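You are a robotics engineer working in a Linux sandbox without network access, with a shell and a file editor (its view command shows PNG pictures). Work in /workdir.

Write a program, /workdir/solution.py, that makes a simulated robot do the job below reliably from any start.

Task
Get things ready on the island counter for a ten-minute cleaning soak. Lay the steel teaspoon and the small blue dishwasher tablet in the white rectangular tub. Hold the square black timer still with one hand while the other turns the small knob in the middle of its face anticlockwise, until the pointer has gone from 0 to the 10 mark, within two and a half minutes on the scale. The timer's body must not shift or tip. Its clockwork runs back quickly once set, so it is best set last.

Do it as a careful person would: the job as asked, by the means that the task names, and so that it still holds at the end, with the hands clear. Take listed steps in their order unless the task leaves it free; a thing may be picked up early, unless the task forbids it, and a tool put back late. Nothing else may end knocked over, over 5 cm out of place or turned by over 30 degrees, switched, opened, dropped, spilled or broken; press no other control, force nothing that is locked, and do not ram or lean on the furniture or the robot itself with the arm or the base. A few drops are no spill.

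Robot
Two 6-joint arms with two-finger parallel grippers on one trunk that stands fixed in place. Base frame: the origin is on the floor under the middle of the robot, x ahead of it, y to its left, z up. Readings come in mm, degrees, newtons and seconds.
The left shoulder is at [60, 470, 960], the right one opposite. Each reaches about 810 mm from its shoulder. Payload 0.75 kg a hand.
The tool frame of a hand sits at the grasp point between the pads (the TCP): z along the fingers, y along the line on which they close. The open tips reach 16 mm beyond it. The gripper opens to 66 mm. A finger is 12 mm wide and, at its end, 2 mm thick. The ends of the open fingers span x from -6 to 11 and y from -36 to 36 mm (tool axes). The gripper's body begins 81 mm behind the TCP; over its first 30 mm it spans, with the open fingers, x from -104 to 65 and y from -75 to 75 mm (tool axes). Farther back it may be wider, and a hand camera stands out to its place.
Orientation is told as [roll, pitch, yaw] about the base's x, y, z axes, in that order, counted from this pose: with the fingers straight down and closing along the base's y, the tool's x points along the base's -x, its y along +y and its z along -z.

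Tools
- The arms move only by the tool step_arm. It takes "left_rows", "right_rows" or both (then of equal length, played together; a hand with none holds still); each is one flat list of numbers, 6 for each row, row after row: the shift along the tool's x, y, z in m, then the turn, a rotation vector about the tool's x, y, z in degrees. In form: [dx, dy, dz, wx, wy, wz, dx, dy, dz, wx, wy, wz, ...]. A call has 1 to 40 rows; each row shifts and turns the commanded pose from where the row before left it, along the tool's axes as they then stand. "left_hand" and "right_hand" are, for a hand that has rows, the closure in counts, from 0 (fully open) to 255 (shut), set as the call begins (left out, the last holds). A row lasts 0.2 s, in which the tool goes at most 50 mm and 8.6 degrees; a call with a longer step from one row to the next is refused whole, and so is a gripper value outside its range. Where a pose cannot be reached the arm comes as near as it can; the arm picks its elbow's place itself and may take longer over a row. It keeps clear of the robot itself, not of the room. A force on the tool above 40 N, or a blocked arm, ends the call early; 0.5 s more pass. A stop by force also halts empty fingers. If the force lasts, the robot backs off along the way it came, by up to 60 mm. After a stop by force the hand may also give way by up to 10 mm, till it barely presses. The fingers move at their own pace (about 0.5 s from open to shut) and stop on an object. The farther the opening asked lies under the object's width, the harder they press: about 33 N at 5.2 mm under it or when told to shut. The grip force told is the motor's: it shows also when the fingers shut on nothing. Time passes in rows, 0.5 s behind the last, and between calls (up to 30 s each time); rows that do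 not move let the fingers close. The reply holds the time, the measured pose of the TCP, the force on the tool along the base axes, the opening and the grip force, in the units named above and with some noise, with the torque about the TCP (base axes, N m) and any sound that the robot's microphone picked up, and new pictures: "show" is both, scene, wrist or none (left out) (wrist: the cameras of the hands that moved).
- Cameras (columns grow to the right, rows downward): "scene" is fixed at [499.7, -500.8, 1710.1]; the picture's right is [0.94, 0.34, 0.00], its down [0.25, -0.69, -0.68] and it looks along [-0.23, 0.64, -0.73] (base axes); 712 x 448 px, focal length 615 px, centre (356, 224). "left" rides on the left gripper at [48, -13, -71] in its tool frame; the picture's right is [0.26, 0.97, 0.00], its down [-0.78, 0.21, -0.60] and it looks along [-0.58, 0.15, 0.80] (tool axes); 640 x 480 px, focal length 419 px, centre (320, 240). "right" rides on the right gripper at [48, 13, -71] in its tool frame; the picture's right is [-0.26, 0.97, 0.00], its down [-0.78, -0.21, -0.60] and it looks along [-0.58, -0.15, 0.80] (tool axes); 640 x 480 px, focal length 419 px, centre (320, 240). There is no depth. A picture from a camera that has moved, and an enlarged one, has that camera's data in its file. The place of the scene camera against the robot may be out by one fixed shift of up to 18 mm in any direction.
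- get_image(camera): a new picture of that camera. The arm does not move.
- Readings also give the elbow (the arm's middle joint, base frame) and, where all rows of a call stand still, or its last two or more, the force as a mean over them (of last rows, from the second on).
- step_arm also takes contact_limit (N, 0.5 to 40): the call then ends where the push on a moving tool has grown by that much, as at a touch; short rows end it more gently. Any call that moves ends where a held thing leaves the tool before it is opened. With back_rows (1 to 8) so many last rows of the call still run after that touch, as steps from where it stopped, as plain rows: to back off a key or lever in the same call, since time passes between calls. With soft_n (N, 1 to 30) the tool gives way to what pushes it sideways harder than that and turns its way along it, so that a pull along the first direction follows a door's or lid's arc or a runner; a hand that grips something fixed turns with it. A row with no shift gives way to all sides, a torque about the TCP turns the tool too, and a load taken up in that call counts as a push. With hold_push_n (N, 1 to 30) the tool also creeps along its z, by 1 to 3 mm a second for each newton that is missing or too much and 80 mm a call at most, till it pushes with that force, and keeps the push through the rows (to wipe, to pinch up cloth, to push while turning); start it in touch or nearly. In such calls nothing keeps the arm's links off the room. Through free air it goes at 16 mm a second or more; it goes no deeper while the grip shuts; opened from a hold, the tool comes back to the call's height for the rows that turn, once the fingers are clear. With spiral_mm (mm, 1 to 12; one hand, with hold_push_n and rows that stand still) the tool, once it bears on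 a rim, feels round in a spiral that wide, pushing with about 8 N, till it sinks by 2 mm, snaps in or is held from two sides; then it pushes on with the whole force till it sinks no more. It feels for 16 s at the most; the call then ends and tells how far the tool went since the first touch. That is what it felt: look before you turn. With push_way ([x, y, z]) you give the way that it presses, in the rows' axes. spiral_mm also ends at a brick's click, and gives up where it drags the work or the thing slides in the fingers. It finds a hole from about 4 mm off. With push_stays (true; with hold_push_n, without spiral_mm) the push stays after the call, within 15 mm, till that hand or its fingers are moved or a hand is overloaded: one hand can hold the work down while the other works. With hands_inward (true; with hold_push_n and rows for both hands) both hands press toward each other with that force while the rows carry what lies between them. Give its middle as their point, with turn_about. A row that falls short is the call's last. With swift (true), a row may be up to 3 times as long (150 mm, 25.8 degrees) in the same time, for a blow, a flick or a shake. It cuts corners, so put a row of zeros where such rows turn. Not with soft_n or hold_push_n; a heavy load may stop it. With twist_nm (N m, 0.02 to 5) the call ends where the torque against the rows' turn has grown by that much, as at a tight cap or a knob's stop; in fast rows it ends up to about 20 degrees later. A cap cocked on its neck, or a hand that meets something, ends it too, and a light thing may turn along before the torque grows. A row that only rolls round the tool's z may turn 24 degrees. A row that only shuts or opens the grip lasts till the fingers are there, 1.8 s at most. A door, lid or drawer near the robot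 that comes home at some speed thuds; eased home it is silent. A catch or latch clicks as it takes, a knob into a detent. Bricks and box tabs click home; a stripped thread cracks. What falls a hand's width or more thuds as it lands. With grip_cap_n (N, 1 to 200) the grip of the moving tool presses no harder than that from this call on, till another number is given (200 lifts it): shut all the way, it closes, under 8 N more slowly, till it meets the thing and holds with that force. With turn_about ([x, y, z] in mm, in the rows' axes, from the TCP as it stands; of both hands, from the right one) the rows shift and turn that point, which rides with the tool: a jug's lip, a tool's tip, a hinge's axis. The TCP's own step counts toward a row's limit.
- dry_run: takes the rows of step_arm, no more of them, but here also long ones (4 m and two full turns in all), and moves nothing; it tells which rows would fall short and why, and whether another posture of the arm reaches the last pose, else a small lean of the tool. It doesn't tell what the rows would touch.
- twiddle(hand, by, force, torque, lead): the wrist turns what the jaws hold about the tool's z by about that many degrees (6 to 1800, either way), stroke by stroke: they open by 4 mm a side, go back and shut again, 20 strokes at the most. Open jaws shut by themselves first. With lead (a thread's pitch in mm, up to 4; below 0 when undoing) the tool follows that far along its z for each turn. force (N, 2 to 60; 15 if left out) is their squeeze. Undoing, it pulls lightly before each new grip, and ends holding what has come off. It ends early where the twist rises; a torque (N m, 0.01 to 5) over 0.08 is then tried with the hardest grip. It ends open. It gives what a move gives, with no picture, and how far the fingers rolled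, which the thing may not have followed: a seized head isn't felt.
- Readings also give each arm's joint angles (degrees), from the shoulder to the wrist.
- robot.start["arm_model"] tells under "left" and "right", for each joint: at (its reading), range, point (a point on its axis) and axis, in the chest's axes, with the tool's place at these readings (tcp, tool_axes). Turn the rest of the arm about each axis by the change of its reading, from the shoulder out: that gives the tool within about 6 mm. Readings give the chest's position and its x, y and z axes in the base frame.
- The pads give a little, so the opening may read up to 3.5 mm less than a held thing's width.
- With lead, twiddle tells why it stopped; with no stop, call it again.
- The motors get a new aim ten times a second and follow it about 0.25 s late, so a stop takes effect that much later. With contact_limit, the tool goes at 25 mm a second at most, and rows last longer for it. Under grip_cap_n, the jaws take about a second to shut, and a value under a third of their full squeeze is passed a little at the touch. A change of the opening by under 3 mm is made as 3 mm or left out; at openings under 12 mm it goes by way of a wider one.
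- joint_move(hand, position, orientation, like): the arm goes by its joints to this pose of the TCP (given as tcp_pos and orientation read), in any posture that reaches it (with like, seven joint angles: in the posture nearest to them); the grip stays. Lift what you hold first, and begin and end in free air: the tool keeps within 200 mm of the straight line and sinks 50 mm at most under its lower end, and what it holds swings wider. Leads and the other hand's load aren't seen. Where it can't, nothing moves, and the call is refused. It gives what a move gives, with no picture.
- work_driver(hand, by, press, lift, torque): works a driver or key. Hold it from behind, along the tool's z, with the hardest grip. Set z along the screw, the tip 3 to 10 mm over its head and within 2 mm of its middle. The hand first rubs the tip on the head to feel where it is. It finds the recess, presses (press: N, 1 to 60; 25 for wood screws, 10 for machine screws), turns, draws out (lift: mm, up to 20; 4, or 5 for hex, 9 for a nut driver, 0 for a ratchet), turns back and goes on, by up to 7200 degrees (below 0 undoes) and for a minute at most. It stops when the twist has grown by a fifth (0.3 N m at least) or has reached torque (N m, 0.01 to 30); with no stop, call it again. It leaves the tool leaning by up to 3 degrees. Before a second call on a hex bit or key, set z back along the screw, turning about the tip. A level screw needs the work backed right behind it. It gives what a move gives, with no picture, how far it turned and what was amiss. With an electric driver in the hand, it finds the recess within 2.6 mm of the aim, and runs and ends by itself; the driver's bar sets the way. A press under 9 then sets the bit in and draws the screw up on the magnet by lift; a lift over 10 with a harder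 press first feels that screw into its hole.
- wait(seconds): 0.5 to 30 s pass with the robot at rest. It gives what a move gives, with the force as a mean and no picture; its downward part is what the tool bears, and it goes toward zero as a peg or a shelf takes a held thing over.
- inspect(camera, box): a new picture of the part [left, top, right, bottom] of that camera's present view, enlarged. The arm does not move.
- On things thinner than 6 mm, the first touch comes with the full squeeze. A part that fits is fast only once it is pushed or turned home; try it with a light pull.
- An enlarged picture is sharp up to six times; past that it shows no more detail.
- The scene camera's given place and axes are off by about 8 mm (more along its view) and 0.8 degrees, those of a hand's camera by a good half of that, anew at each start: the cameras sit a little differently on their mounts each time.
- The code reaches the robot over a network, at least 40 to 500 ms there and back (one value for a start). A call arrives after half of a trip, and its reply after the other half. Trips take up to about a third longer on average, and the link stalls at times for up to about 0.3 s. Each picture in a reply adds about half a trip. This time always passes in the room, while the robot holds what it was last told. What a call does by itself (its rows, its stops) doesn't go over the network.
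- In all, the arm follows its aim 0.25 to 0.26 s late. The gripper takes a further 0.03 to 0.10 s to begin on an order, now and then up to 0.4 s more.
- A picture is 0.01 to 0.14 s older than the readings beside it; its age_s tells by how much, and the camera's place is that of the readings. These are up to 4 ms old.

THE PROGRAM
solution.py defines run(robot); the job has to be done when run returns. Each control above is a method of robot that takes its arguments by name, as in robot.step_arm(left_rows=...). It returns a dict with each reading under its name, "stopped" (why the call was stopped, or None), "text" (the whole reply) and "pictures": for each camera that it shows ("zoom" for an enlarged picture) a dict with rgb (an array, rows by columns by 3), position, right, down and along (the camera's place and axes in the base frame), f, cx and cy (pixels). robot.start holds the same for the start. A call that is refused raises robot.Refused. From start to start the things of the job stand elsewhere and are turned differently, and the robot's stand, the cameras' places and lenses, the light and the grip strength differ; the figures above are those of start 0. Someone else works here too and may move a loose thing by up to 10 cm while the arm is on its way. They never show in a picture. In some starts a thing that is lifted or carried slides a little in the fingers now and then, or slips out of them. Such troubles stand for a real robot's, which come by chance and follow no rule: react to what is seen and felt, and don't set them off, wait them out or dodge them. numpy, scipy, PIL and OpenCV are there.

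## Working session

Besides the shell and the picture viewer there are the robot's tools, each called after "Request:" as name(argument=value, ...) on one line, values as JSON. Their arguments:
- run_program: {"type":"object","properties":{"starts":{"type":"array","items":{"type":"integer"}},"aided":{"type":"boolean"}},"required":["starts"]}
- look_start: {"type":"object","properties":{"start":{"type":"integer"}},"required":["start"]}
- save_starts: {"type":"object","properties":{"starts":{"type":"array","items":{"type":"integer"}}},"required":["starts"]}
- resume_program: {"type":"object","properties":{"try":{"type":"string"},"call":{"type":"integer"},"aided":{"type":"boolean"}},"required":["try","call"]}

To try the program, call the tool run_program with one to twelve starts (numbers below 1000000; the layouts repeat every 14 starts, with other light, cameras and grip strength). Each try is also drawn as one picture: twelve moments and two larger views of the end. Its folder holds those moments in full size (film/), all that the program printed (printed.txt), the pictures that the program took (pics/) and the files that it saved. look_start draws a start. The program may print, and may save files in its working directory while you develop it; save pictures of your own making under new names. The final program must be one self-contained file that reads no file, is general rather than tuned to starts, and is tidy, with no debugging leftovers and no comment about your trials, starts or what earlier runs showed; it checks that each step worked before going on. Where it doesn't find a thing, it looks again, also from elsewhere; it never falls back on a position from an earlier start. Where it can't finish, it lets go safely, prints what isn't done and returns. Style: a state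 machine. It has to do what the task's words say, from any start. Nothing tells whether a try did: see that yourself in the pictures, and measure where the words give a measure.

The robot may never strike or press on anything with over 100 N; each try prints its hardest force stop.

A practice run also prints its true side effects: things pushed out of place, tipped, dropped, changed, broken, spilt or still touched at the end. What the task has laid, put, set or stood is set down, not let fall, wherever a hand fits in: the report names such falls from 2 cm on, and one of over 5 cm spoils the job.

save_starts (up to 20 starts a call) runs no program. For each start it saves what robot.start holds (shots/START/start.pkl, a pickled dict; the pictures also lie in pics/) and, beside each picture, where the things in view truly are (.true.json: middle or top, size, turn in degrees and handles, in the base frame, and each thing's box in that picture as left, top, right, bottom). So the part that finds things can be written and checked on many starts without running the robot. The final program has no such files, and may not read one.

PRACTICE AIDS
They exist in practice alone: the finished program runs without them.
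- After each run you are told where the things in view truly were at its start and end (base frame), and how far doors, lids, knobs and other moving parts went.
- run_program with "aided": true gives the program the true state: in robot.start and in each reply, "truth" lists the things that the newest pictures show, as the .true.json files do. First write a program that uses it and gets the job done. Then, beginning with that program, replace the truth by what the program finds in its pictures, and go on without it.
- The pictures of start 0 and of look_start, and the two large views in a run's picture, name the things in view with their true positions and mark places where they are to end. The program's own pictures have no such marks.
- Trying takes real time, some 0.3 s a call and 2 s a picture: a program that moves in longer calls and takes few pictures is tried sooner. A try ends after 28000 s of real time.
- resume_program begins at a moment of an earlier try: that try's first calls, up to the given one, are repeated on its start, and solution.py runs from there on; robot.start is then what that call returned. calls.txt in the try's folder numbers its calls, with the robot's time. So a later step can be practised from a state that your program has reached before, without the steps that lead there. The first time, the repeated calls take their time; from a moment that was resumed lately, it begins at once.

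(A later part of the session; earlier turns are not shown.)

```bash
cd /workdir && cat src/p2_shapes.py
```

```text
# -------------------------------------------------------------------------------------- shapes
# Each thing's own frame lies under its middle, on the counter. The timer faces along its x, and
# the spoon's bowl points along its x.

COUNTER = 950.0
TUB = np.array([190.0, 130.0, 67.4])
TUB_WALL, TUB_CORNER = 4.0, 8.0
TABLET = np.array([36.0, 26.0, 16.0])
TIMER_SIDE, TIMER_DEPTH, TIMER_CORNER, TIMER_BEVEL = 195.2, 44.2, 24.9, 3.9
KNOB_RADIUS, KNOB_FRONT, POINTER_HEIGHT = 12.0, 19.0, 4.0
DIAL = frame(np.column_stack([Y, Z, X]), [22.85, 0, 98])  # the middle of the timer's face, z outwards
SPOON = np.array([  # along the spoon: x, half width, height
    [-69, 0, 0.5], [-66.5, 4.9, 0.5], [-61, 6.4, 0.6], [-40, 5.8, 3.9], [-15, 3.7, 8], [5, 2.6, 10.5],
    [14, 2.8, 10.3], [21, 3.1, 7.5], [26, 6, 6.8], [34, 11.8, 6.1], [45, 14.3, 6.5], [56, 12.7, 7.8],
    [64, 6.5, 10.7], [68.6, 0, 11]])
FINGER_TIP = 17.5

# An edge is a row: point, tangent, the normals of the two faces that meet there (the second is zero
# for a painted edge), the radius of its rounding, and its look.
POINT, TANGENT, FACE_A, FACE_B, RADIUS, LOOK = slice(0, 3), slice(3, 6), slice(6, 9), slice(9, 12), 12, 13
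DARKER, EITHER, BRIGHTER, LINE = range(4)


def edge(start, end, face_a, face_b=None, radius=0.0, look=EITHER, pitch=6.0):
    """Probes along a straight edge; seen from `face_a`, a painted one has its inside on its left."""
    start, end = np.asarray(start, float), np.asarray(end, float)
    count = max(1, round(length(end - start) / pitch))
    if face_b is None:
        face_b, tangent = np.zeros(3), unit(end - start)
    else:
        tangent = np.cross(face_a, face_b)
    return np.array([np.r_[start + (end - start) * (k + 0.5) / count, tangent, face_a, face_b, radius, look]
                     for k in range(count)])


def ring(width, depth, corner, z):
    """A closed rounded rectangle, anticlockwise."""
    points = []
    for k, (sx, sy) in enumerate([(1, 1), (-1, 1), (-1, -1), (1, -1)]):
        for angle in np.radians(90 * k + np.linspace(0, 90, 2 + int(corner // 5))):
            points.append([sx * (width / 2 - corner) + corner * np.cos(angle),
                           sy * (depth / 2 - corner) + corner * np.sin(angle), z])
    return np.array(points + points[:1])


def rim(points, cap, outwards, radius, look, pitch):
    """The edge between a flat cap and the walls that stand along an anticlockwise ring."""
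    return np.vstack([edge(a, b, cap, outwards * unit(np.cross(b - a, Z)), radius, look, pitch)
                      for a, b in zip(points, points[1:]) if length(b - a) > 0.1])


def box_edges(width, depth, low, high, corner, bevel, look, pitch):
    inner = width - 2 * bevel, depth - 2 * bevel, corner - bevel
    edges = [rim(ring(*inner, high - bevel), Z, 1, bevel, look, pitch),
             rim(ring(*inner, low + bevel), -Z, 1, bevel, look, pitch)]
    for sx in (-1, 1):
        for sy in (-1, 1):
            x, y = sx * (width / 2 - corner), sy * (depth / 2 - corner)
            edges.append(edge([x, y, low + bevel], [x, y, high - bevel], sx * X, sy * Y, corner, look, pitch))
    return np.vstack(edges)


def painted(points, look, pitch):
    """The outline of a patch that faces up, given anticlockwise."""
    return np.vstack([edge(a, b, Z, None, 0, look, pitch) for a, b in zip(points, points[1:])])


def placed(pose, edges):
    edges = edges.copy()
    edges[:, POINT] = carry(pose, edges[:, POINT])
    for part in (TANGENT, FACE_A, FACE_B):
        edges[:, part] = edges[:, part] @ pose[:3, :3].T
    return edges


def timer_edges():
    angles = np.radians(np.arange(17) * 22.5)
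    circle = np.column_stack([np.cos(angles), np.sin(angles), 0 * angles]).round(9)
    marks = [edge(way * 47.5, way * 55, Z, None, 0, LINE, 4) for way in spin("z", np.arange(1, 12) * 30)[:, :3, 1]]
    body = box_edges(TIMER_SIDE, TIMER_SIDE, -TIMER_DEPTH / 2, TIMER_DEPTH / 2, TIMER_CORNER, TIMER_BEVEL, DARKER, 6)
    face = np.vstack([painted(88.9 * np.sign(circle) * np.abs(circle) ** 0.316, BRIGHTER, 6), *marks])
    edges = np.vstack([placed(shift(-DIAL[0, 3]) @ DIAL, body), placed(DIAL, face)])
    return edges[edges[:, 2] > 7]  # the foot and the shadow hide the lowest edges


def tub_edges():
    half = TUB_WALL / 2
    lip = ring(TUB[0] - TUB_WALL, TUB[1] - TUB_WALL, TUB_CORNER - half, TUB[2] - half)
    return np.vstack([box_edges(*TUB[:2], 1, TUB[2], TUB_CORNER, half, EITHER, 4), rim(lip, Z, -1, half, EITHER, 4)])


def finger_edges(opening):
    edges = []
    for side in (-1, 1):
        corners = np.array([[14.4, 17.2, -18], [7, 1.7, 18], [7, 0, 18], [-3, 0, 18], [-20, 4.7, -30]])
        corners = (corners + [0, opening / 2, 0]) * [1, side, 1]
        facing = unit(np.array([1, -0.3 * side, -0.5]))
        edges += [edge(*corners[k:k + 2][::side], facing, None, 0, DARKER, pitch)
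                  for k, pitch in ((0, 3), (2, 1.5), (3, 3))]
    return np.vstack(edges)


def box_balls(low, high, pitch, radius):
    """The surface of a box as rows (x, y, z, radius)."""
    axes = [np.linspace(a, b, 1 + int(np.ceil((b - a) / pitch))) for a, b in zip(low, high)]
    grid = np.stack(np.meshgrid(*axes), -1).reshape(-1, 3)
    grid = grid[((grid == low) | (grid == high)).any(1)]
    return np.column_stack([grid, np.full(len(grid), radius)])


def box_gap(points, half, corner=0.0):
    """Distance to a box about the origin; below zero inside."""
    beyond = np.abs(points) - half + corner
    return length(np.maximum(beyond, 0)) + np.minimum(beyond.max(-1), 0) - corner


def prism_gap(across, along):
    return np.hypot(np.maximum(across, 0), np.maximum(along, 0)) + np.minimum(np.maximum(across, along), 0)


def timer_gap(points):
    x, y, z = carry(undo(DIAL), points).T
    body = prism_gap(box_gap(np.column_stack([x, y]), 98, TIMER_CORNER), np.abs(points[:, 0]) - DIAL[0, 3])
    knob = prism_gap(np.hypot(x, y) - KNOB_RADIUS, np.abs(z) - KNOB_FRONT)
    foot = box_gap(points - [-25, 0, 0], [15, 80, 12])
    return np.minimum(np.minimum(body, knob), foot)


def tub_gap(points):
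    wall = np.abs(box_gap(points[:, :2], TUB[:2] / 2, TUB_CORNER) + TUB_WALL / 2) - TUB_WALL / 2
    return prism_gap(wall, points[:, 2] - TUB[2])


def spoon_gap(points):
    return np.minimum(box_gap(points, [69, 6, 11]), box_gap(points - [46, 0, 0], [23, 15, 11], 6))


# For the eyes a shape has edges, which show in one of a picture's channels with at least some contrast,
# the turn after which it looks the same, and the steps (x, y, yaw) in which it is sought. For planning it
# has its distance function, balls on its surface, and a line of points (x, height) by which to pinch it.
Shape = namedtuple("Shape", "edges channel contrast symmetry steps gap balls spine", defaults=(None,) * 5)


def spoon_shape(profile, pinched):
    outline = np.vstack([profile * [1, -1, 1], profile[-2::-1]])
    balls = np.vstack([np.column_stack([outline - Z, np.ones(len(outline))]), [45, 0, 1, 1]])
    along = np.linspace(*pinched, 7)
    return Shape(painted(outline, EITHER, 4), "colour", 0.025, 360, (10, 10, 12), spoon_gap, balls,
                 np.column_stack([along, np.interp(along, profile[:, 0], profile[:, 2]) - 1]))


def tablet_shape(turn=None):
    """The tablet with its blue layer up, or turned over in some way."""
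    edges, size = box_edges(35.4, 25.4, 10.2, 15.3, 3, 1.8, BRIGHTER, 2), TABLET
    if turn is not None:
        border = ring(35.4, 25.4, 3, 10.5)
        lines = [edge(a, b, unit(np.cross(b - a, Z)), None, 0, EITHER, 2) for a, b in zip(border, border[1:])]
        size = np.abs(turn[:3, :3]) @ TABLET
        edges = placed(shift(z=size[2] / 2) @ turn @ shift(z=-TABLET[2] / 2),
                       np.vstack([box_edges(35.6, 25.6, 0.2, 15.5, 3, 1.8, EITHER, 2), *lines]))
    half = size * [0.5, 0.5, 1]
    return Shape(edges, "blue" if turn is None else "colour", 0.03, 180 if size[2] < 20 else 360, (9, 9, 30),
                 lambda points: box_gap(points, half), box_balls(half * [-1, -1, 0], half, 18, 0),
                 np.array([[-1, 0.62 * size[2]], [1, 0.62 * size[2]]]))


TIMER_HULL = carry(DIAL, np.vstack([ring(TIMER_SIDE, TIMER_SIDE, TIMER_CORNER, z) for z in (0, -TIMER_DEPTH)]))
TUB_HULL = np.vstack([ring(*TUB[:2], TUB_CORNER, z) for z in (0, TUB[2])])
TUB_WALLS = [np.array([[*corner * (TUB[:2] / 2 - TUB_WALL), z] for corner in pair for z in (TUB_WALL, TUB[2])])
             for pair in np.array([[(1, 1), (-1, 1)], [(-1, 1), (-1, -1)], [(-1, -1), (1, -1)], [(1, -1), (1, 1)]])]
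HULLS = {"timer": TIMER_HULL, "tub": TUB_HULL}
SHAPES = {  # the ways in which each thing can lie, the usual one first
    "timer": [Shape(timer_edges(), "grey", 0.06, 360, (12, 12, 10), timer_gap,
                    np.column_stack([TIMER_HULL, np.ones(len(TIMER_HULL))]))],
    "tub": [Shape(tub_edges(), "colour", 0.015, 180, (12, 12, 10), tub_gap,
                  box_balls([-93, -63, 2], [93, 63, 65], 22, 2))],
    "tablet": [tablet_shape(turn) for turn in (None, spin("x", 180), spin("x", 90), spin("y", 90))],
    "spoon": [spoon_shape(SPOON, (-18, 14)), spoon_shape(SPOON * [1, 1, -1] + [0, 0, 12.5], (-42, -18))]}


def lying(place, rest=0.0):
    """The pose of a thing at place = (x, y, yaw) that rests so high above the counter."""
    place = np.asarray(place, float)
    return shift(place[..., 0], place[..., 1], COUNTER + rest) @ spin("z", place[..., 2])
```

```bash
cd /workdir && cat src/p3_vision.py
```

```text
# -------------------------------------------------------------------------------------- vision

WAYS = 16  # directions of an edge that are told apart


def sample(image, pixels):
    flat = (pixels - 0.5).astype(np.float32).reshape(len(pixels), -1, 2)
    values = cv2.remap(image, flat[..., 0], flat[..., 1], cv2.INTER_LINEAR, borderMode=cv2.BORDER_REPLICATE)
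    return values.reshape(pixels.shape[:-1] + (-1,))


class View:
    """A hand camera's picture with the readings that belong to it."""

    def __init__(self, hand, picture, joints, opening):
        self.hand, self.joints, self.opening = hand, joints, opening
        self.rgb = picture["rgb"].astype(np.float32)
        self.focal, self.centre = float(picture["f"]), np.array([picture["cx"], picture["cy"]], float)
        self.size = np.array(self.rgb.shape[1::-1])
        self.scale = cv2.GaussianBlur(self.rgb.mean(2), (0, 0), 2.5) + 25
        self.blockers = []  # convex parts of the other arm and what the hand holds, in the base frame

    def signal(self, channel):
        if channel == "blue":
            return self.rgb[..., 2:] - self.rgb[..., :1]
        if channel == "colour":
            return self.rgb / np.float32(np.sqrt(3))
        return self.rgb.mean(2, keepdims=True)

    def pixels(self, points):
        """Where points of the camera's frame show."""
        return self.centre + self.focal * points[..., :2] / np.maximum(points[..., 2:], 5)

    def free_of(self, solids, margin=4):
        """A mask of the picture outside some convex solids, given as points of the camera's frame."""
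        mask = np.ones(self.rgb.shape[:2], np.uint8)
        for solid in solids:
            ahead = solid[solid[:, 2] > 10]
            if len(ahead) > 2:
                cv2.fillConvexPoly(mask, cv2.convexHull(self.pixels(ahead).round().astype(np.int32)), 0)
        return cv2.erode(mask, np.ones((2 * margin + 1,) * 2, np.uint8), borderValue=0)

    def shows(self, mask, points):
        """Which points of the camera's frame lie in the mask."""
        column, row = np.moveaxis(np.clip(self.pixels(points), 0, self.size - 1).astype(int), -1, 0)
        return (mask[row, column] > 0) & (points[..., 2] > 10)


class EdgeMatcher:
    """Scores many guesses at once by how well a thing's edges would lie on those of a picture."""

    def __init__(self, view, shape, mask, zoom):
        def resized(image):
            return cv2.resize(image, None, fx=zoom, fy=zoom, interpolation=cv2.INTER_AREA)

        edges = shape.edges[shape.edges[:, LOOK] != LINE]
        self.edges = edges[np.linspace(0, len(edges) - 1, min(len(edges), 130)).astype(int)].astype(np.float32)
        self.focal, self.centre = view.focal * zoom, view.centre * zoom
        self.mask, scale = resized(mask), resized(view.scale)
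        signal = cv2.GaussianBlur(resized(view.signal(shape.channel)), (0, 0), 0.8)
        gx, gy = (np.atleast_3d(cv2.Sobel(signal, -1, *order, scale=0.125)) for order in ((1, 0), (0, 1)))
        xx, xy, yy = (gx * gx).sum(2), (gx * gy).sum(2), (gy * gy).sum(2)
        total = xx + yy + (shape.contrast * scale) ** 2
        self.responses = []
        for angle in np.arange(WAYS) * 2 * np.pi / WAYS:
            c, s = float(np.cos(angle)), float(np.sin(angle))
            response = ((c * c * xx + 2 * c * s * xy + s * s * yy) / total) ** 2 * self.mask
            self.responses.append(response if gx.shape[2] > 1 else response * (c * gx + s * gy > 0)[..., 0])
        self.tables = {}

    def table(self, slack):
        if slack not in self.tables:
            disc = cv2.getStructuringElement(cv2.MORPH_ELLIPSE, (2 * slack + 1,) * 2)
            spread = np.array([cv2.blur(cv2.dilate(r, disc), (slack | 1,) * 2) for r in self.responses])
            table = (spread - 0.4 * spread.mean(0) - 0.25) * self.mask
            self.tables[slack] = np.pad(table, ((0, 0), (1, 1), (1, 1))).astype(np.float32)
        return self.tables[slack]

    def score(self, poses, slack):
        """`poses` are poses of the thing in the camera's frame; `slack` is in pixels."""
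        table, e = self.table(slack), self.edges
        poses, eyes = poses.astype(np.float32), undo(poses)[:, :3, 3].astype(np.float32)
        points = e[:, POINT] + e[:, RADIUS, None] * unit(e[:, FACE_A] + e[:, FACE_B])
        lifted = np.vstack([points.T, np.ones(len(e), np.float32)])
        front_a, front_b = (eyes @ e[:, face].T > (points * e[:, face]).sum(1) for face in (FACE_A, FACE_B))
        gain = np.float32(self.focal) / np.maximum(poses[:, 2] @ lifted, 5)
        column, row = (np.clip(poses[:, k] @ lifted * gain + np.float32(self.centre[k] + 1), 0,
                               table.shape[2 - k] - 1).astype(np.int32) for k in (0, 1))
        lines = np.hstack([np.cross(points, e[:, TANGENT]), e[:, TANGENT]]).T
        nx, ny = (np.hstack([poses[:, k, :3], np.cross(eyes, poses[:, k, :3])]) @ lines for k in (0, 1))
        way = (np.arctan2(ny, nx) * np.float32(WAYS / 2 / np.pi) + np.float32(WAYS + 0.5)).astype(np.int32)
        way = (way + WAYS // 2 * (front_b != (e[:, LOOK] == BRIGHTER))) % WAYS
        return (table.ravel()[(way * table.shape[1] + row) * table.shape[2] + column] * (front_a != front_b)).sum(1)


def best_guesses(score, low, high, step, rng, count=4):
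    """A few well separated peaks of score(guesses, slack), sought from coarse to fine."""
    low, high, step = (np.asarray(v, float) for v in (low, high, step))
    axes = [np.linspace(a, b, 1 + int(np.ceil((b - a) / d))) for a, b, d in zip(low, high, step)]
    guesses = np.stack(np.meshgrid(*axes), -1).reshape(-1, len(step))
    for slack, keep, spread in ((7, 150, 0.5), (4, 100, 0.3), (2, 50, 0.15), (2, 1000, 0)):
        scores = np.concatenate([score(guesses[k:k + 1000], slack) for k in range(0, len(guesses), 1000)])
        best = guesses[np.argsort(-scores)[:keep]]
        guesses = np.vstack([best, (best + spread * step * rng.normal(size=(20,) + best.shape)).reshape(-1, len(step))])
    peaks = []
    for guess in best:
        if len(peaks) < count and all(np.abs((guess - peak) / step).max() > 1.5 for peak in peaks):
            peaks.append(guess)
    return peaks


def outline(edges, pose):
    """The edge points that show from a camera, their outward normals in its picture, and their looks."""
    rays = edges[:, POINT] - undo(pose)[:3, 3]
    front_a, front_b = ((rays * edges[:, face]).sum(1) < 0 for face in (FACE_A, FACE_B))
    normals = unit(np.cross(rays, edges[:, TANGENT])) * np.where(front_a, 1, -1)[:, None]
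    grazing = ~edges[:, FACE_B].any(1) & ((unit(rays) * edges[:, FACE_A]).sum(1) > -0.2)
    shown = (front_a != front_b) & ~grazing
    points = edges[:, POINT] + edges[:, RADIUS, None] * normals
    return points[shown], unit(normals[shown] @ pose[:2, :3].T), edges[shown, LOOK]


def edge_offsets(view, contrast, signal, pixels, normals, looks, reach):
    """How far along its normal each edge lies from where it is expected, and whether it is there."""
    steps = np.arange(-reach - 2.5, reach + 2.6, 0.5)
    across = normals[:, ::-1] * [1, -1]
    profile = sample(signal, pixels[:, None, None] + steps[:, None, None] * normals[:, None, None]
                     + np.array([-1.5, 0, 1.5])[:, None] * across[:, None, None]).mean(2)
    slope = (profile[:, 6:-2] - profile[:, 2:-6]) / 2
    groove = (profile[:, 8:] + profile[:, :-8])[..., 0] / 2 - profile[:, 4:-4, 0]
    looks = looks[:, None]
    strength = np.select([looks == DARKER, looks == BRIGHTER, looks == LINE],
                         [np.maximum(slope[..., 0], -0.4 * slope[..., 0]), -slope[..., 0], groove], length(slope))
    before, here, after = strength[:, :-2], strength[:, 1:-1], strength[:, 2:]
    steps = steps[5:-5]
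    merit = here * (here >= before) * (here >= after) * np.exp(-(steps / reach) ** 2)
    at = np.arange(len(merit)), merit.argmax(1)
    offsets = steps[at[1]] + 0.25 * (before[at] - after[at]) / np.minimum(before[at] - 2 * here[at] + after[at], -1e-6)
    return offsets, (merit[at] > 0) & (here[at] > contrast * sample(view.scale, pixels)[:, 0])


# ---------------------------------------------------------------------------------- estimation

# An arm's errors: joint offsets and the shoulder's shift, the same again for the part that changes
# with the posture, and the camera's shift and turn on its mount.
STEADY, PASSING, MOUNT = slice(0, 9), slice(9, 18), slice(18, 24)
ARM_SPREAD = np.r_[0.6, 0.4, 0.4, 2.3, 2, 2, 7, 6, 4, [0.05] * 3, [0.1] * 3, [0.5] * 3, [4] * 3, [0.25] * 3]
SLOTS = {"left": np.arange(24), "right": np.arange(24, 48), "fingers": np.arange(0),
         **{name: 48 + 3 * k + np.arange(3) for k, name in enumerate(SHAPES)}}


class Fit(namedtuple("Fit", "belief hits probes surprise")):
    """How a thing's edges matched a picture, and the belief that follows from it."""

    @property
    def merit(self):
        return self.hits - 0.7 * self.probes - 0.5 * self.surprise

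    @property
    def good(self):
        return self.hits >= 25 and self.merit > 2 and self.surprise < 25


class Belief:
    """A Kalman filter over the errors of both arms and the places (x, y, yaw) of the things."""

    def __init__(self):
        self.state = np.zeros(48 + 3 * len(SHAPES))
        self.cover = np.diag(np.r_[ARM_SPREAD, ARM_SPREAD, np.ones(3 * len(SHAPES))] ** 2)
        self.shape, self.rest = {}, {}  # of each thing whose place is known: how it lies, and how high
        self.last_joints = {hand: np.zeros(6) for hand in SIDE}

    def copy(self):
        twin = Belief.__new__(Belief)
        twin.__dict__ = {key: value.copy() for key, value in self.__dict__.items()}
        return twin

    def place(self, name):
        return self.state[SLOTS[name]].copy()

    def pose(self, name):
        return lying(self.place(name), self.rest[name])

    def forget(self, name):
        self.shape.pop(name, None)
        self.rest.pop(name, None)

    def assume(self, name, place, rest=0.0, shape=None, spread=15.0):
        """Forget what is known of a thing, and take it to be about here."""
        slots = SLOTS[name]
        self.state[slots], self.rest[name], self.shape[name] = place, rest, shape or SHAPES[name][0]
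        self.cover[slots], self.cover[:, slots] = 0, 0
        self.cover[slots, slots] = spread ** 2

    def loosen(self, name, spread):
        self.cover[SLOTS[name], SLOTS[name]] += spread ** 2

    def move_on(self, view):
        """Let the posture's own share of an arm's errors fade with the way that the arm has gone."""
        kept = 0.95 * np.exp(-length(view.joints - self.last_joints[view.hand]) / 60)
        slots = SLOTS[view.hand][PASSING]
        self.state[slots] *= kept
        self.cover[slots] *= kept
        self.cover[:, slots] *= kept
        self.cover[slots, slots] += (1 - kept ** 2) * ARM_SPREAD[PASSING] ** 2
        self.last_joints[view.hand] = view.joints

    def _errors(self, hand, state=None):
        arm = (self.state if state is None else state)[..., SLOTS[hand]]
        both = arm[..., STEADY] + arm[..., PASSING]
        return both[..., :6], both[..., 6:], arm[..., MOUNT]

    def tool(self, hand, joints, state=None):
        """Where the tool truly is at these joint readings."""
        offsets, moved, _ = self._errors(hand, state)
        return frame(origin=moved) @ forward(hand, joints + offsets)

    def joints(self, hand, pose):
        """The joint readings at which the tool truly has this pose."""
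        offsets, moved, _ = self._errors(hand)
        return inverse(hand, frame(origin=-moved) @ pose) - offsets

    def mount(self, hand, state=None):
        error, nominal = self._errors(hand, state)[2], camera_mount(hand)
        return frame(turn_matrix(error[..., 3:]) @ nominal[:3, :3], nominal[:3, 3] + error[..., :3])

    def camera(self, view, state=None):
        return self.tool(view.hand, view.joints, state) @ self.mount(view.hand, state)

    def seen_from(self, view, name, state):
        """The pose of a thing, or of the fingers, in the camera's frame."""
        if name == "fingers":
            return undo(self.mount(view.hand, state))
        return undo(self.camera(view, state)) @ lying(state[..., SLOTS[name]], self.rest[name])

    def fit(self, view, name, mask, guess=None):
        """Pull the estimate onto a thing's edges in a picture. This belief stays as it is."""
        shape = Shape(finger_edges(view.opening), "grey", 0.03) if name == "fingers" else self.shape[name]
        slots, state, signal = np.r_[SLOTS[view.hand], SLOTS[name]], self.state.copy(), view.signal(shape.channel)
        if guess is not None:
            state[SLOTS[name]] = guess
        nudges = np.vstack([np.zeros(len(state)), np.eye(len(state))[slots] * 0.01])
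        prior = self.cover[np.ix_(slots, slots)]
        for reach in (7, 4, 2.5, 2, 2):
            poses = self.seen_from(view, name, state + nudges)
            points, normals, looks = outline(shape.edges, poses[0])
            shown = view.shows(mask, carry(poses[0], points))
            if shown.sum() < 12:
                return Fit(self, 0, int(shown.sum()), 0.0)
            points, normals, looks = carry(poses, points[shown]), normals[shown], looks[shown]
            pixels = view.pixels(points)
            noise = np.hypot(0.7, 0.3 * view.focal / points[0, :, 2])
            reach *= np.median(noise) / 0.7
            offsets, found = edge_offsets(view, shape.contrast, signal, pixels[0], normals, looks, reach)
            slopes = ((pixels[1:] - pixels[0]) * normals).sum(-1).T / 0.01
            wanted, misses = offsets + slopes @ (state - self.state)[slots], offsets
            for _ in range(4):
                weights = found / noise ** 2 / (1 + (3 * misses / reach) ** 2) ** 2
                weights /= max(1.0, found.sum() / 50)  # neighbouring probes share their errors
                information = slopes.T @ (slopes * weights[:, None])
                gain = self.cover[:, slots] @ np.linalg.inv(np.eye(len(slots)) + information @ prior)
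                change = gain @ (slopes.T @ (weights * wanted))
                misses = wanted - slopes @ change[slots]
            state = self.state + change
        result = self.copy()
        result.state, cover = state, self.cover - gain @ information @ self.cover[slots]
        result.cover = (cover + cover.T) / 2
        hits = found & (np.abs(misses) < np.hypot(0.75, 0.6 * view.focal / points[0, :, 2]))
        return Fit(result, int(hits.sum()), len(found), float(change[slots] @ np.linalg.solve(prior, change[slots])))
```

```bash
cd /workdir && cat src/p4_eyes.py
```

```text
WORK_AREA = np.array([[230.0, -400.0], [850.0, 460.0]])  # lowest and highest x, y at which things are sought


def finger_solids(opening):
    """Both fingers as clouds of corner points in the tool's frame."""
    corners = np.array([[7, 0, 18], [-3, 0, 18], [7, 2, 18], [-29, 7, -54], [-20, 9, -75], [-20, 28, -75],
                        [-29, 28, -54], [18, 25, -36], [28, 28, -50], [28, 7, -52]], float)
    return [(corners + [0, opening / 2, 0]) * [1, side, 1] for side in (-1, 1)]


def pointer_points(angles, radii):
    """Points on the pointer, in the dial's frame, for each of some angles that it may stand at."""
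    return carry(spin("z", angles), np.array([[0, radius, POINTER_HEIGHT] for radius in radii]))


class Eyes:
    """Finds the things in the hand cameras' pictures and keeps the belief up to date."""

    def __init__(self):
        self.belief = Belief()
        self.rng = np.random.default_rng(0)

    def calibrate_mount(self, views):
        """Place a camera on its mount by the open fingers, which stay sharp in the mean of its views."""
        view = copy.copy(views[0])
        view.rgb = np.mean([v.rgb for v in views], 0)
        view.scale = np.mean([v.scale for v in views], 0)
        mask, nominal = view.free_of([]), camera_mount(view.hand)
        matcher = EdgeMatcher(view, Shape(finger_edges(view.opening), "grey", 0.03), mask, 0.5)
        fits = []
        for guess in best_guesses(lambda g, slack: matcher.score(undo(frame(origin=g) @ nominal), slack),
                                  [-12] * 3, [12] * 3, [2, 2, 3], self.rng, 2):
            trial = self.belief.copy()
            trial.state[SLOTS[view.hand][MOUNT][:3]] = guess
            fits.append(trial.fit(view, "fingers", mask))
        self.belief = max(fits, key=lambda fit: fit.hits).belief

    def mask(self, view, name, rest=0.0, more=()):
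        """The part of a picture in which nothing that is known hides this thing."""
        belief = self.belief
        camera = belief.camera(view)
        solids = [*view.blockers, *more]

        def distance(thing):
            return length(belief.place(thing)[:2] - camera[:2, 3]) if thing in belief.shape else np.inf

        for other, hull in HULLS.items():
            if other != name and other in belief.shape and (name not in HULLS or distance(other) < distance(name)):
                solids += [carry(belief.pose(other), part) for part in (TUB_WALLS if other == "tub" and rest else [hull])]
        return view.free_of([carry(undo(camera), solid) for solid in solids]
                            + [carry(undo(belief.mount(view.hand)), finger) for finger in finger_solids(view.opening)])

    def guesses(self, views, name, shape, low, high, rest=0.0):
        """Likely places of a thing, between two corners (x, y) or (x, y, yaw)."""
        scorers = []
        for view in views:
            camera = self.belief.camera(view)
            zoom = min(1.0, max(0.3, 1.3 * (camera[2, 3] - COUNTER) / view.focal))
            scorers.append((EdgeMatcher(view, shape, self.mask(view, name, rest), zoom), undo(camera)))

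        def score(places, slack):
            poses = lying(places, rest)
            return sum(matcher.score(back @ poses, slack) for matcher, back in scorers)

        return best_guesses(score, [*low, 0][:3], [*high, shape.symmetry - shape.steps[2]][:3], shape.steps, self.rng)

    def follow(self, view, name, slack=0, spread=0.0):
        """Fit a thing where it is believed to be; failing that, up to `slack` mm from there.

        The second try takes the thing to have moved by about `spread`, else the arm to be off."""
        belief, rest = self.belief, self.belief.rest[name]
        mask = self.mask(view, name, rest)
        fit = belief.fit(view, name, mask)
        if slack and not fit.good and fit.probes > 20:
            belief, room = belief.copy(), np.array([slack, slack, 10])
            belief.loosen(name, spread)
            guesses = self.guesses([view], name, belief.shape[name], belief.place(name) - room,
                                   belief.place(name) + room, rest)
            second = max((belief.fit(view, name, mask, guess) for guess in [None, *guesses]), key=lambda f: f.merit)
            fit = second if second.merit > 8 else fit
        if fit.good:
            self.belief = fit.belief
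        return fit

    def discover(self, views, name):
        """Seek a large thing all over the counter, picture by picture, and take the clearest sight."""
        best = None
        for view in views:
            mask = self.mask(view, name)
            for guess in self.guesses([view], name, SHAPES[name][0], *WORK_AREA):
                trial = self.belief.copy()
                trial.move_on(view)
                trial.assume(name, guess)
                fit = trial.fit(view, name, mask)
                if fit.good and (best is None or fit.merit > best.merit):
                    best = fit
            if best and best.merit > 45:
                break
        if best:
            self.belief.assume(name, best.belief.place(name), spread=40)

    def calibrate_arms(self, views):
        """Find the tub and the timer, and by them the errors of the arms; tells whether both arms saw them."""
        blank = self.belief.copy()
        for name in HULLS:
            self.discover(views, name)
        rough, fitted = self.belief, set()
        for repeat in (False, True):
            for name in [name for name in HULLS if name in self.belief.shape] if repeat else ():
                blank.assume(name, self.belief.place(name), spread=40)
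            self.belief, fitted = (blank if repeat else rough), set()
            for view in 2 * views:
                self.belief.move_on(view)
                for name in self.belief.shape:
                    if (view, name) not in fitted and self.follow(view, name, 50).good:
                        fitted.add((view, name))
            for name in HULLS:
                if not repeat and sum(other == name for _, other in fitted) < 3:
                    self.belief.forget(name)
                    self.locate(views, name, *WORK_AREA)
        return all(sum(view.hand == hand for view, _ in fitted) > 1 for hand in SIDE)

    def locate(self, views, name, low, high, rest=0.0, shapes=None, least=4):
        """Seek a thing in all the pictures at once; keep the place that they agree on best."""
        before, best = self.belief, (least, self.belief)
        for shape in shapes or SHAPES[name][:1]:
            self.belief = before
            guesses = self.guesses(views, name, shape, low, high, rest)
            for guess in guesses + [guesses[0] + [0, 0, 180]] * (shape.symmetry == 360):
                self.belief, merit = before.copy(), 0 if shape is SHAPES[name][0] else -2
                self.belief.assume(name, guess, rest, shape)
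                for view in views:
                    self.belief.move_on(view)
                    fit = self.follow(view, name)
                    merit += fit.merit if fit.good else min(0, 0.3 * fit.merit)
                best = max(best, (merit, self.belief), key=lambda entry: entry[0])
        self.belief = best[1]
        return best[0] > least

    def review(self, view):
        """Check the known things against a new picture; returns the fit of each."""
        self.belief.move_on(view)
        fits = {}
        for name in [name for name in SHAPES if name in self.belief.shape]:
            self.belief.loosen(name, 0.5)
            fits[name] = self.follow(view, name, 20, 12)
        return fits

    def counter_outline(self, views):
        """A convex outline inside which the counter surely lies: the smooth surface about the things."""
        x, y = np.meshgrid(np.arange(160, 1000, 4), np.arange(-500, 600, 4))
        points, square = np.stack([x, y, COUNTER + 0 * x], -1), np.ones((3, 3), np.uint8)
        covered, rough, known = np.zeros((3,) + x.shape, np.uint8)
        for view in views:
            seen = carry(undo(self.belief.camera(view)), points)
            shown = cv2.erode(view.shows(self.mask(view, "counter"), seen).astype(np.uint8), square)
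            colour = np.log(sample(cv2.GaussianBlur(view.rgb, (0, 0), 1), view.pixels(seen)) + 20)
            covered |= shown
            rough |= shown & (cv2.morphologyEx(colour, cv2.MORPH_GRADIENT, square).max(-1) > 0.1)
        cells = np.array([self.belief.place(name)[:2] - points[0, 0, :2] for name in self.belief.shape]) / 4
        cv2.fillConvexPoly(known, cv2.convexHull(cells.astype(np.int32)), 1)
        labels = cv2.connectedComponents(cv2.erode(covered & ~rough, square), connectivity=4)[1]
        surface = (known > 0) | (np.isin(labels, labels[known > 0]) & (labels > 0))
        return cv2.convexHull(points[surface, :2].astype(np.float32))[:, 0].astype(float)

    def pointer(self, view):
        """The pointer's angle, anticlockwise from the 0 mark; None if the picture does not show it."""
        dial, angles = self.belief.pose("timer") @ DIAL, np.arange(-30, 200, 0.5)
        knob = np.vstack([ring(2 * KNOB_RADIUS, 2 * KNOB_RADIUS, KNOB_RADIUS, z) for z in (0, KNOB_FRONT)])
        camera = self.belief.camera(view)
        points = carry(undo(camera) @ dial, pointer_points(angles, np.linspace(20, 44, 13)))
        shown = view.shows(self.mask(view, "timer", more=[carry(dial, knob)]), points)
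        red = np.log(sample(view.rgb, view.pixels(points))[..., 0] + 10)  # both the face and its sector are bright in red
        darkness = np.minimum(red[:-40], red[40:]) - (red[18:-22] + red[20:-20] + red[22:-18]) / 3
        shown = shown[:-40] & shown[20:-20] & shown[40:]
        darkness = (darkness * shown).sum(1) / np.maximum(shown.sum(1), 5)
        if darkness.max() < 0.2 or (undo(dial) @ camera)[2, 3] < 20:
            return None
        weights = np.maximum(darkness - 0.6 * darkness.max(), 0) * (np.abs(np.arange(len(darkness)) - darkness.argmax()) < 16)
        return float(weights @ angles[20:-20] / weights.sum())
```

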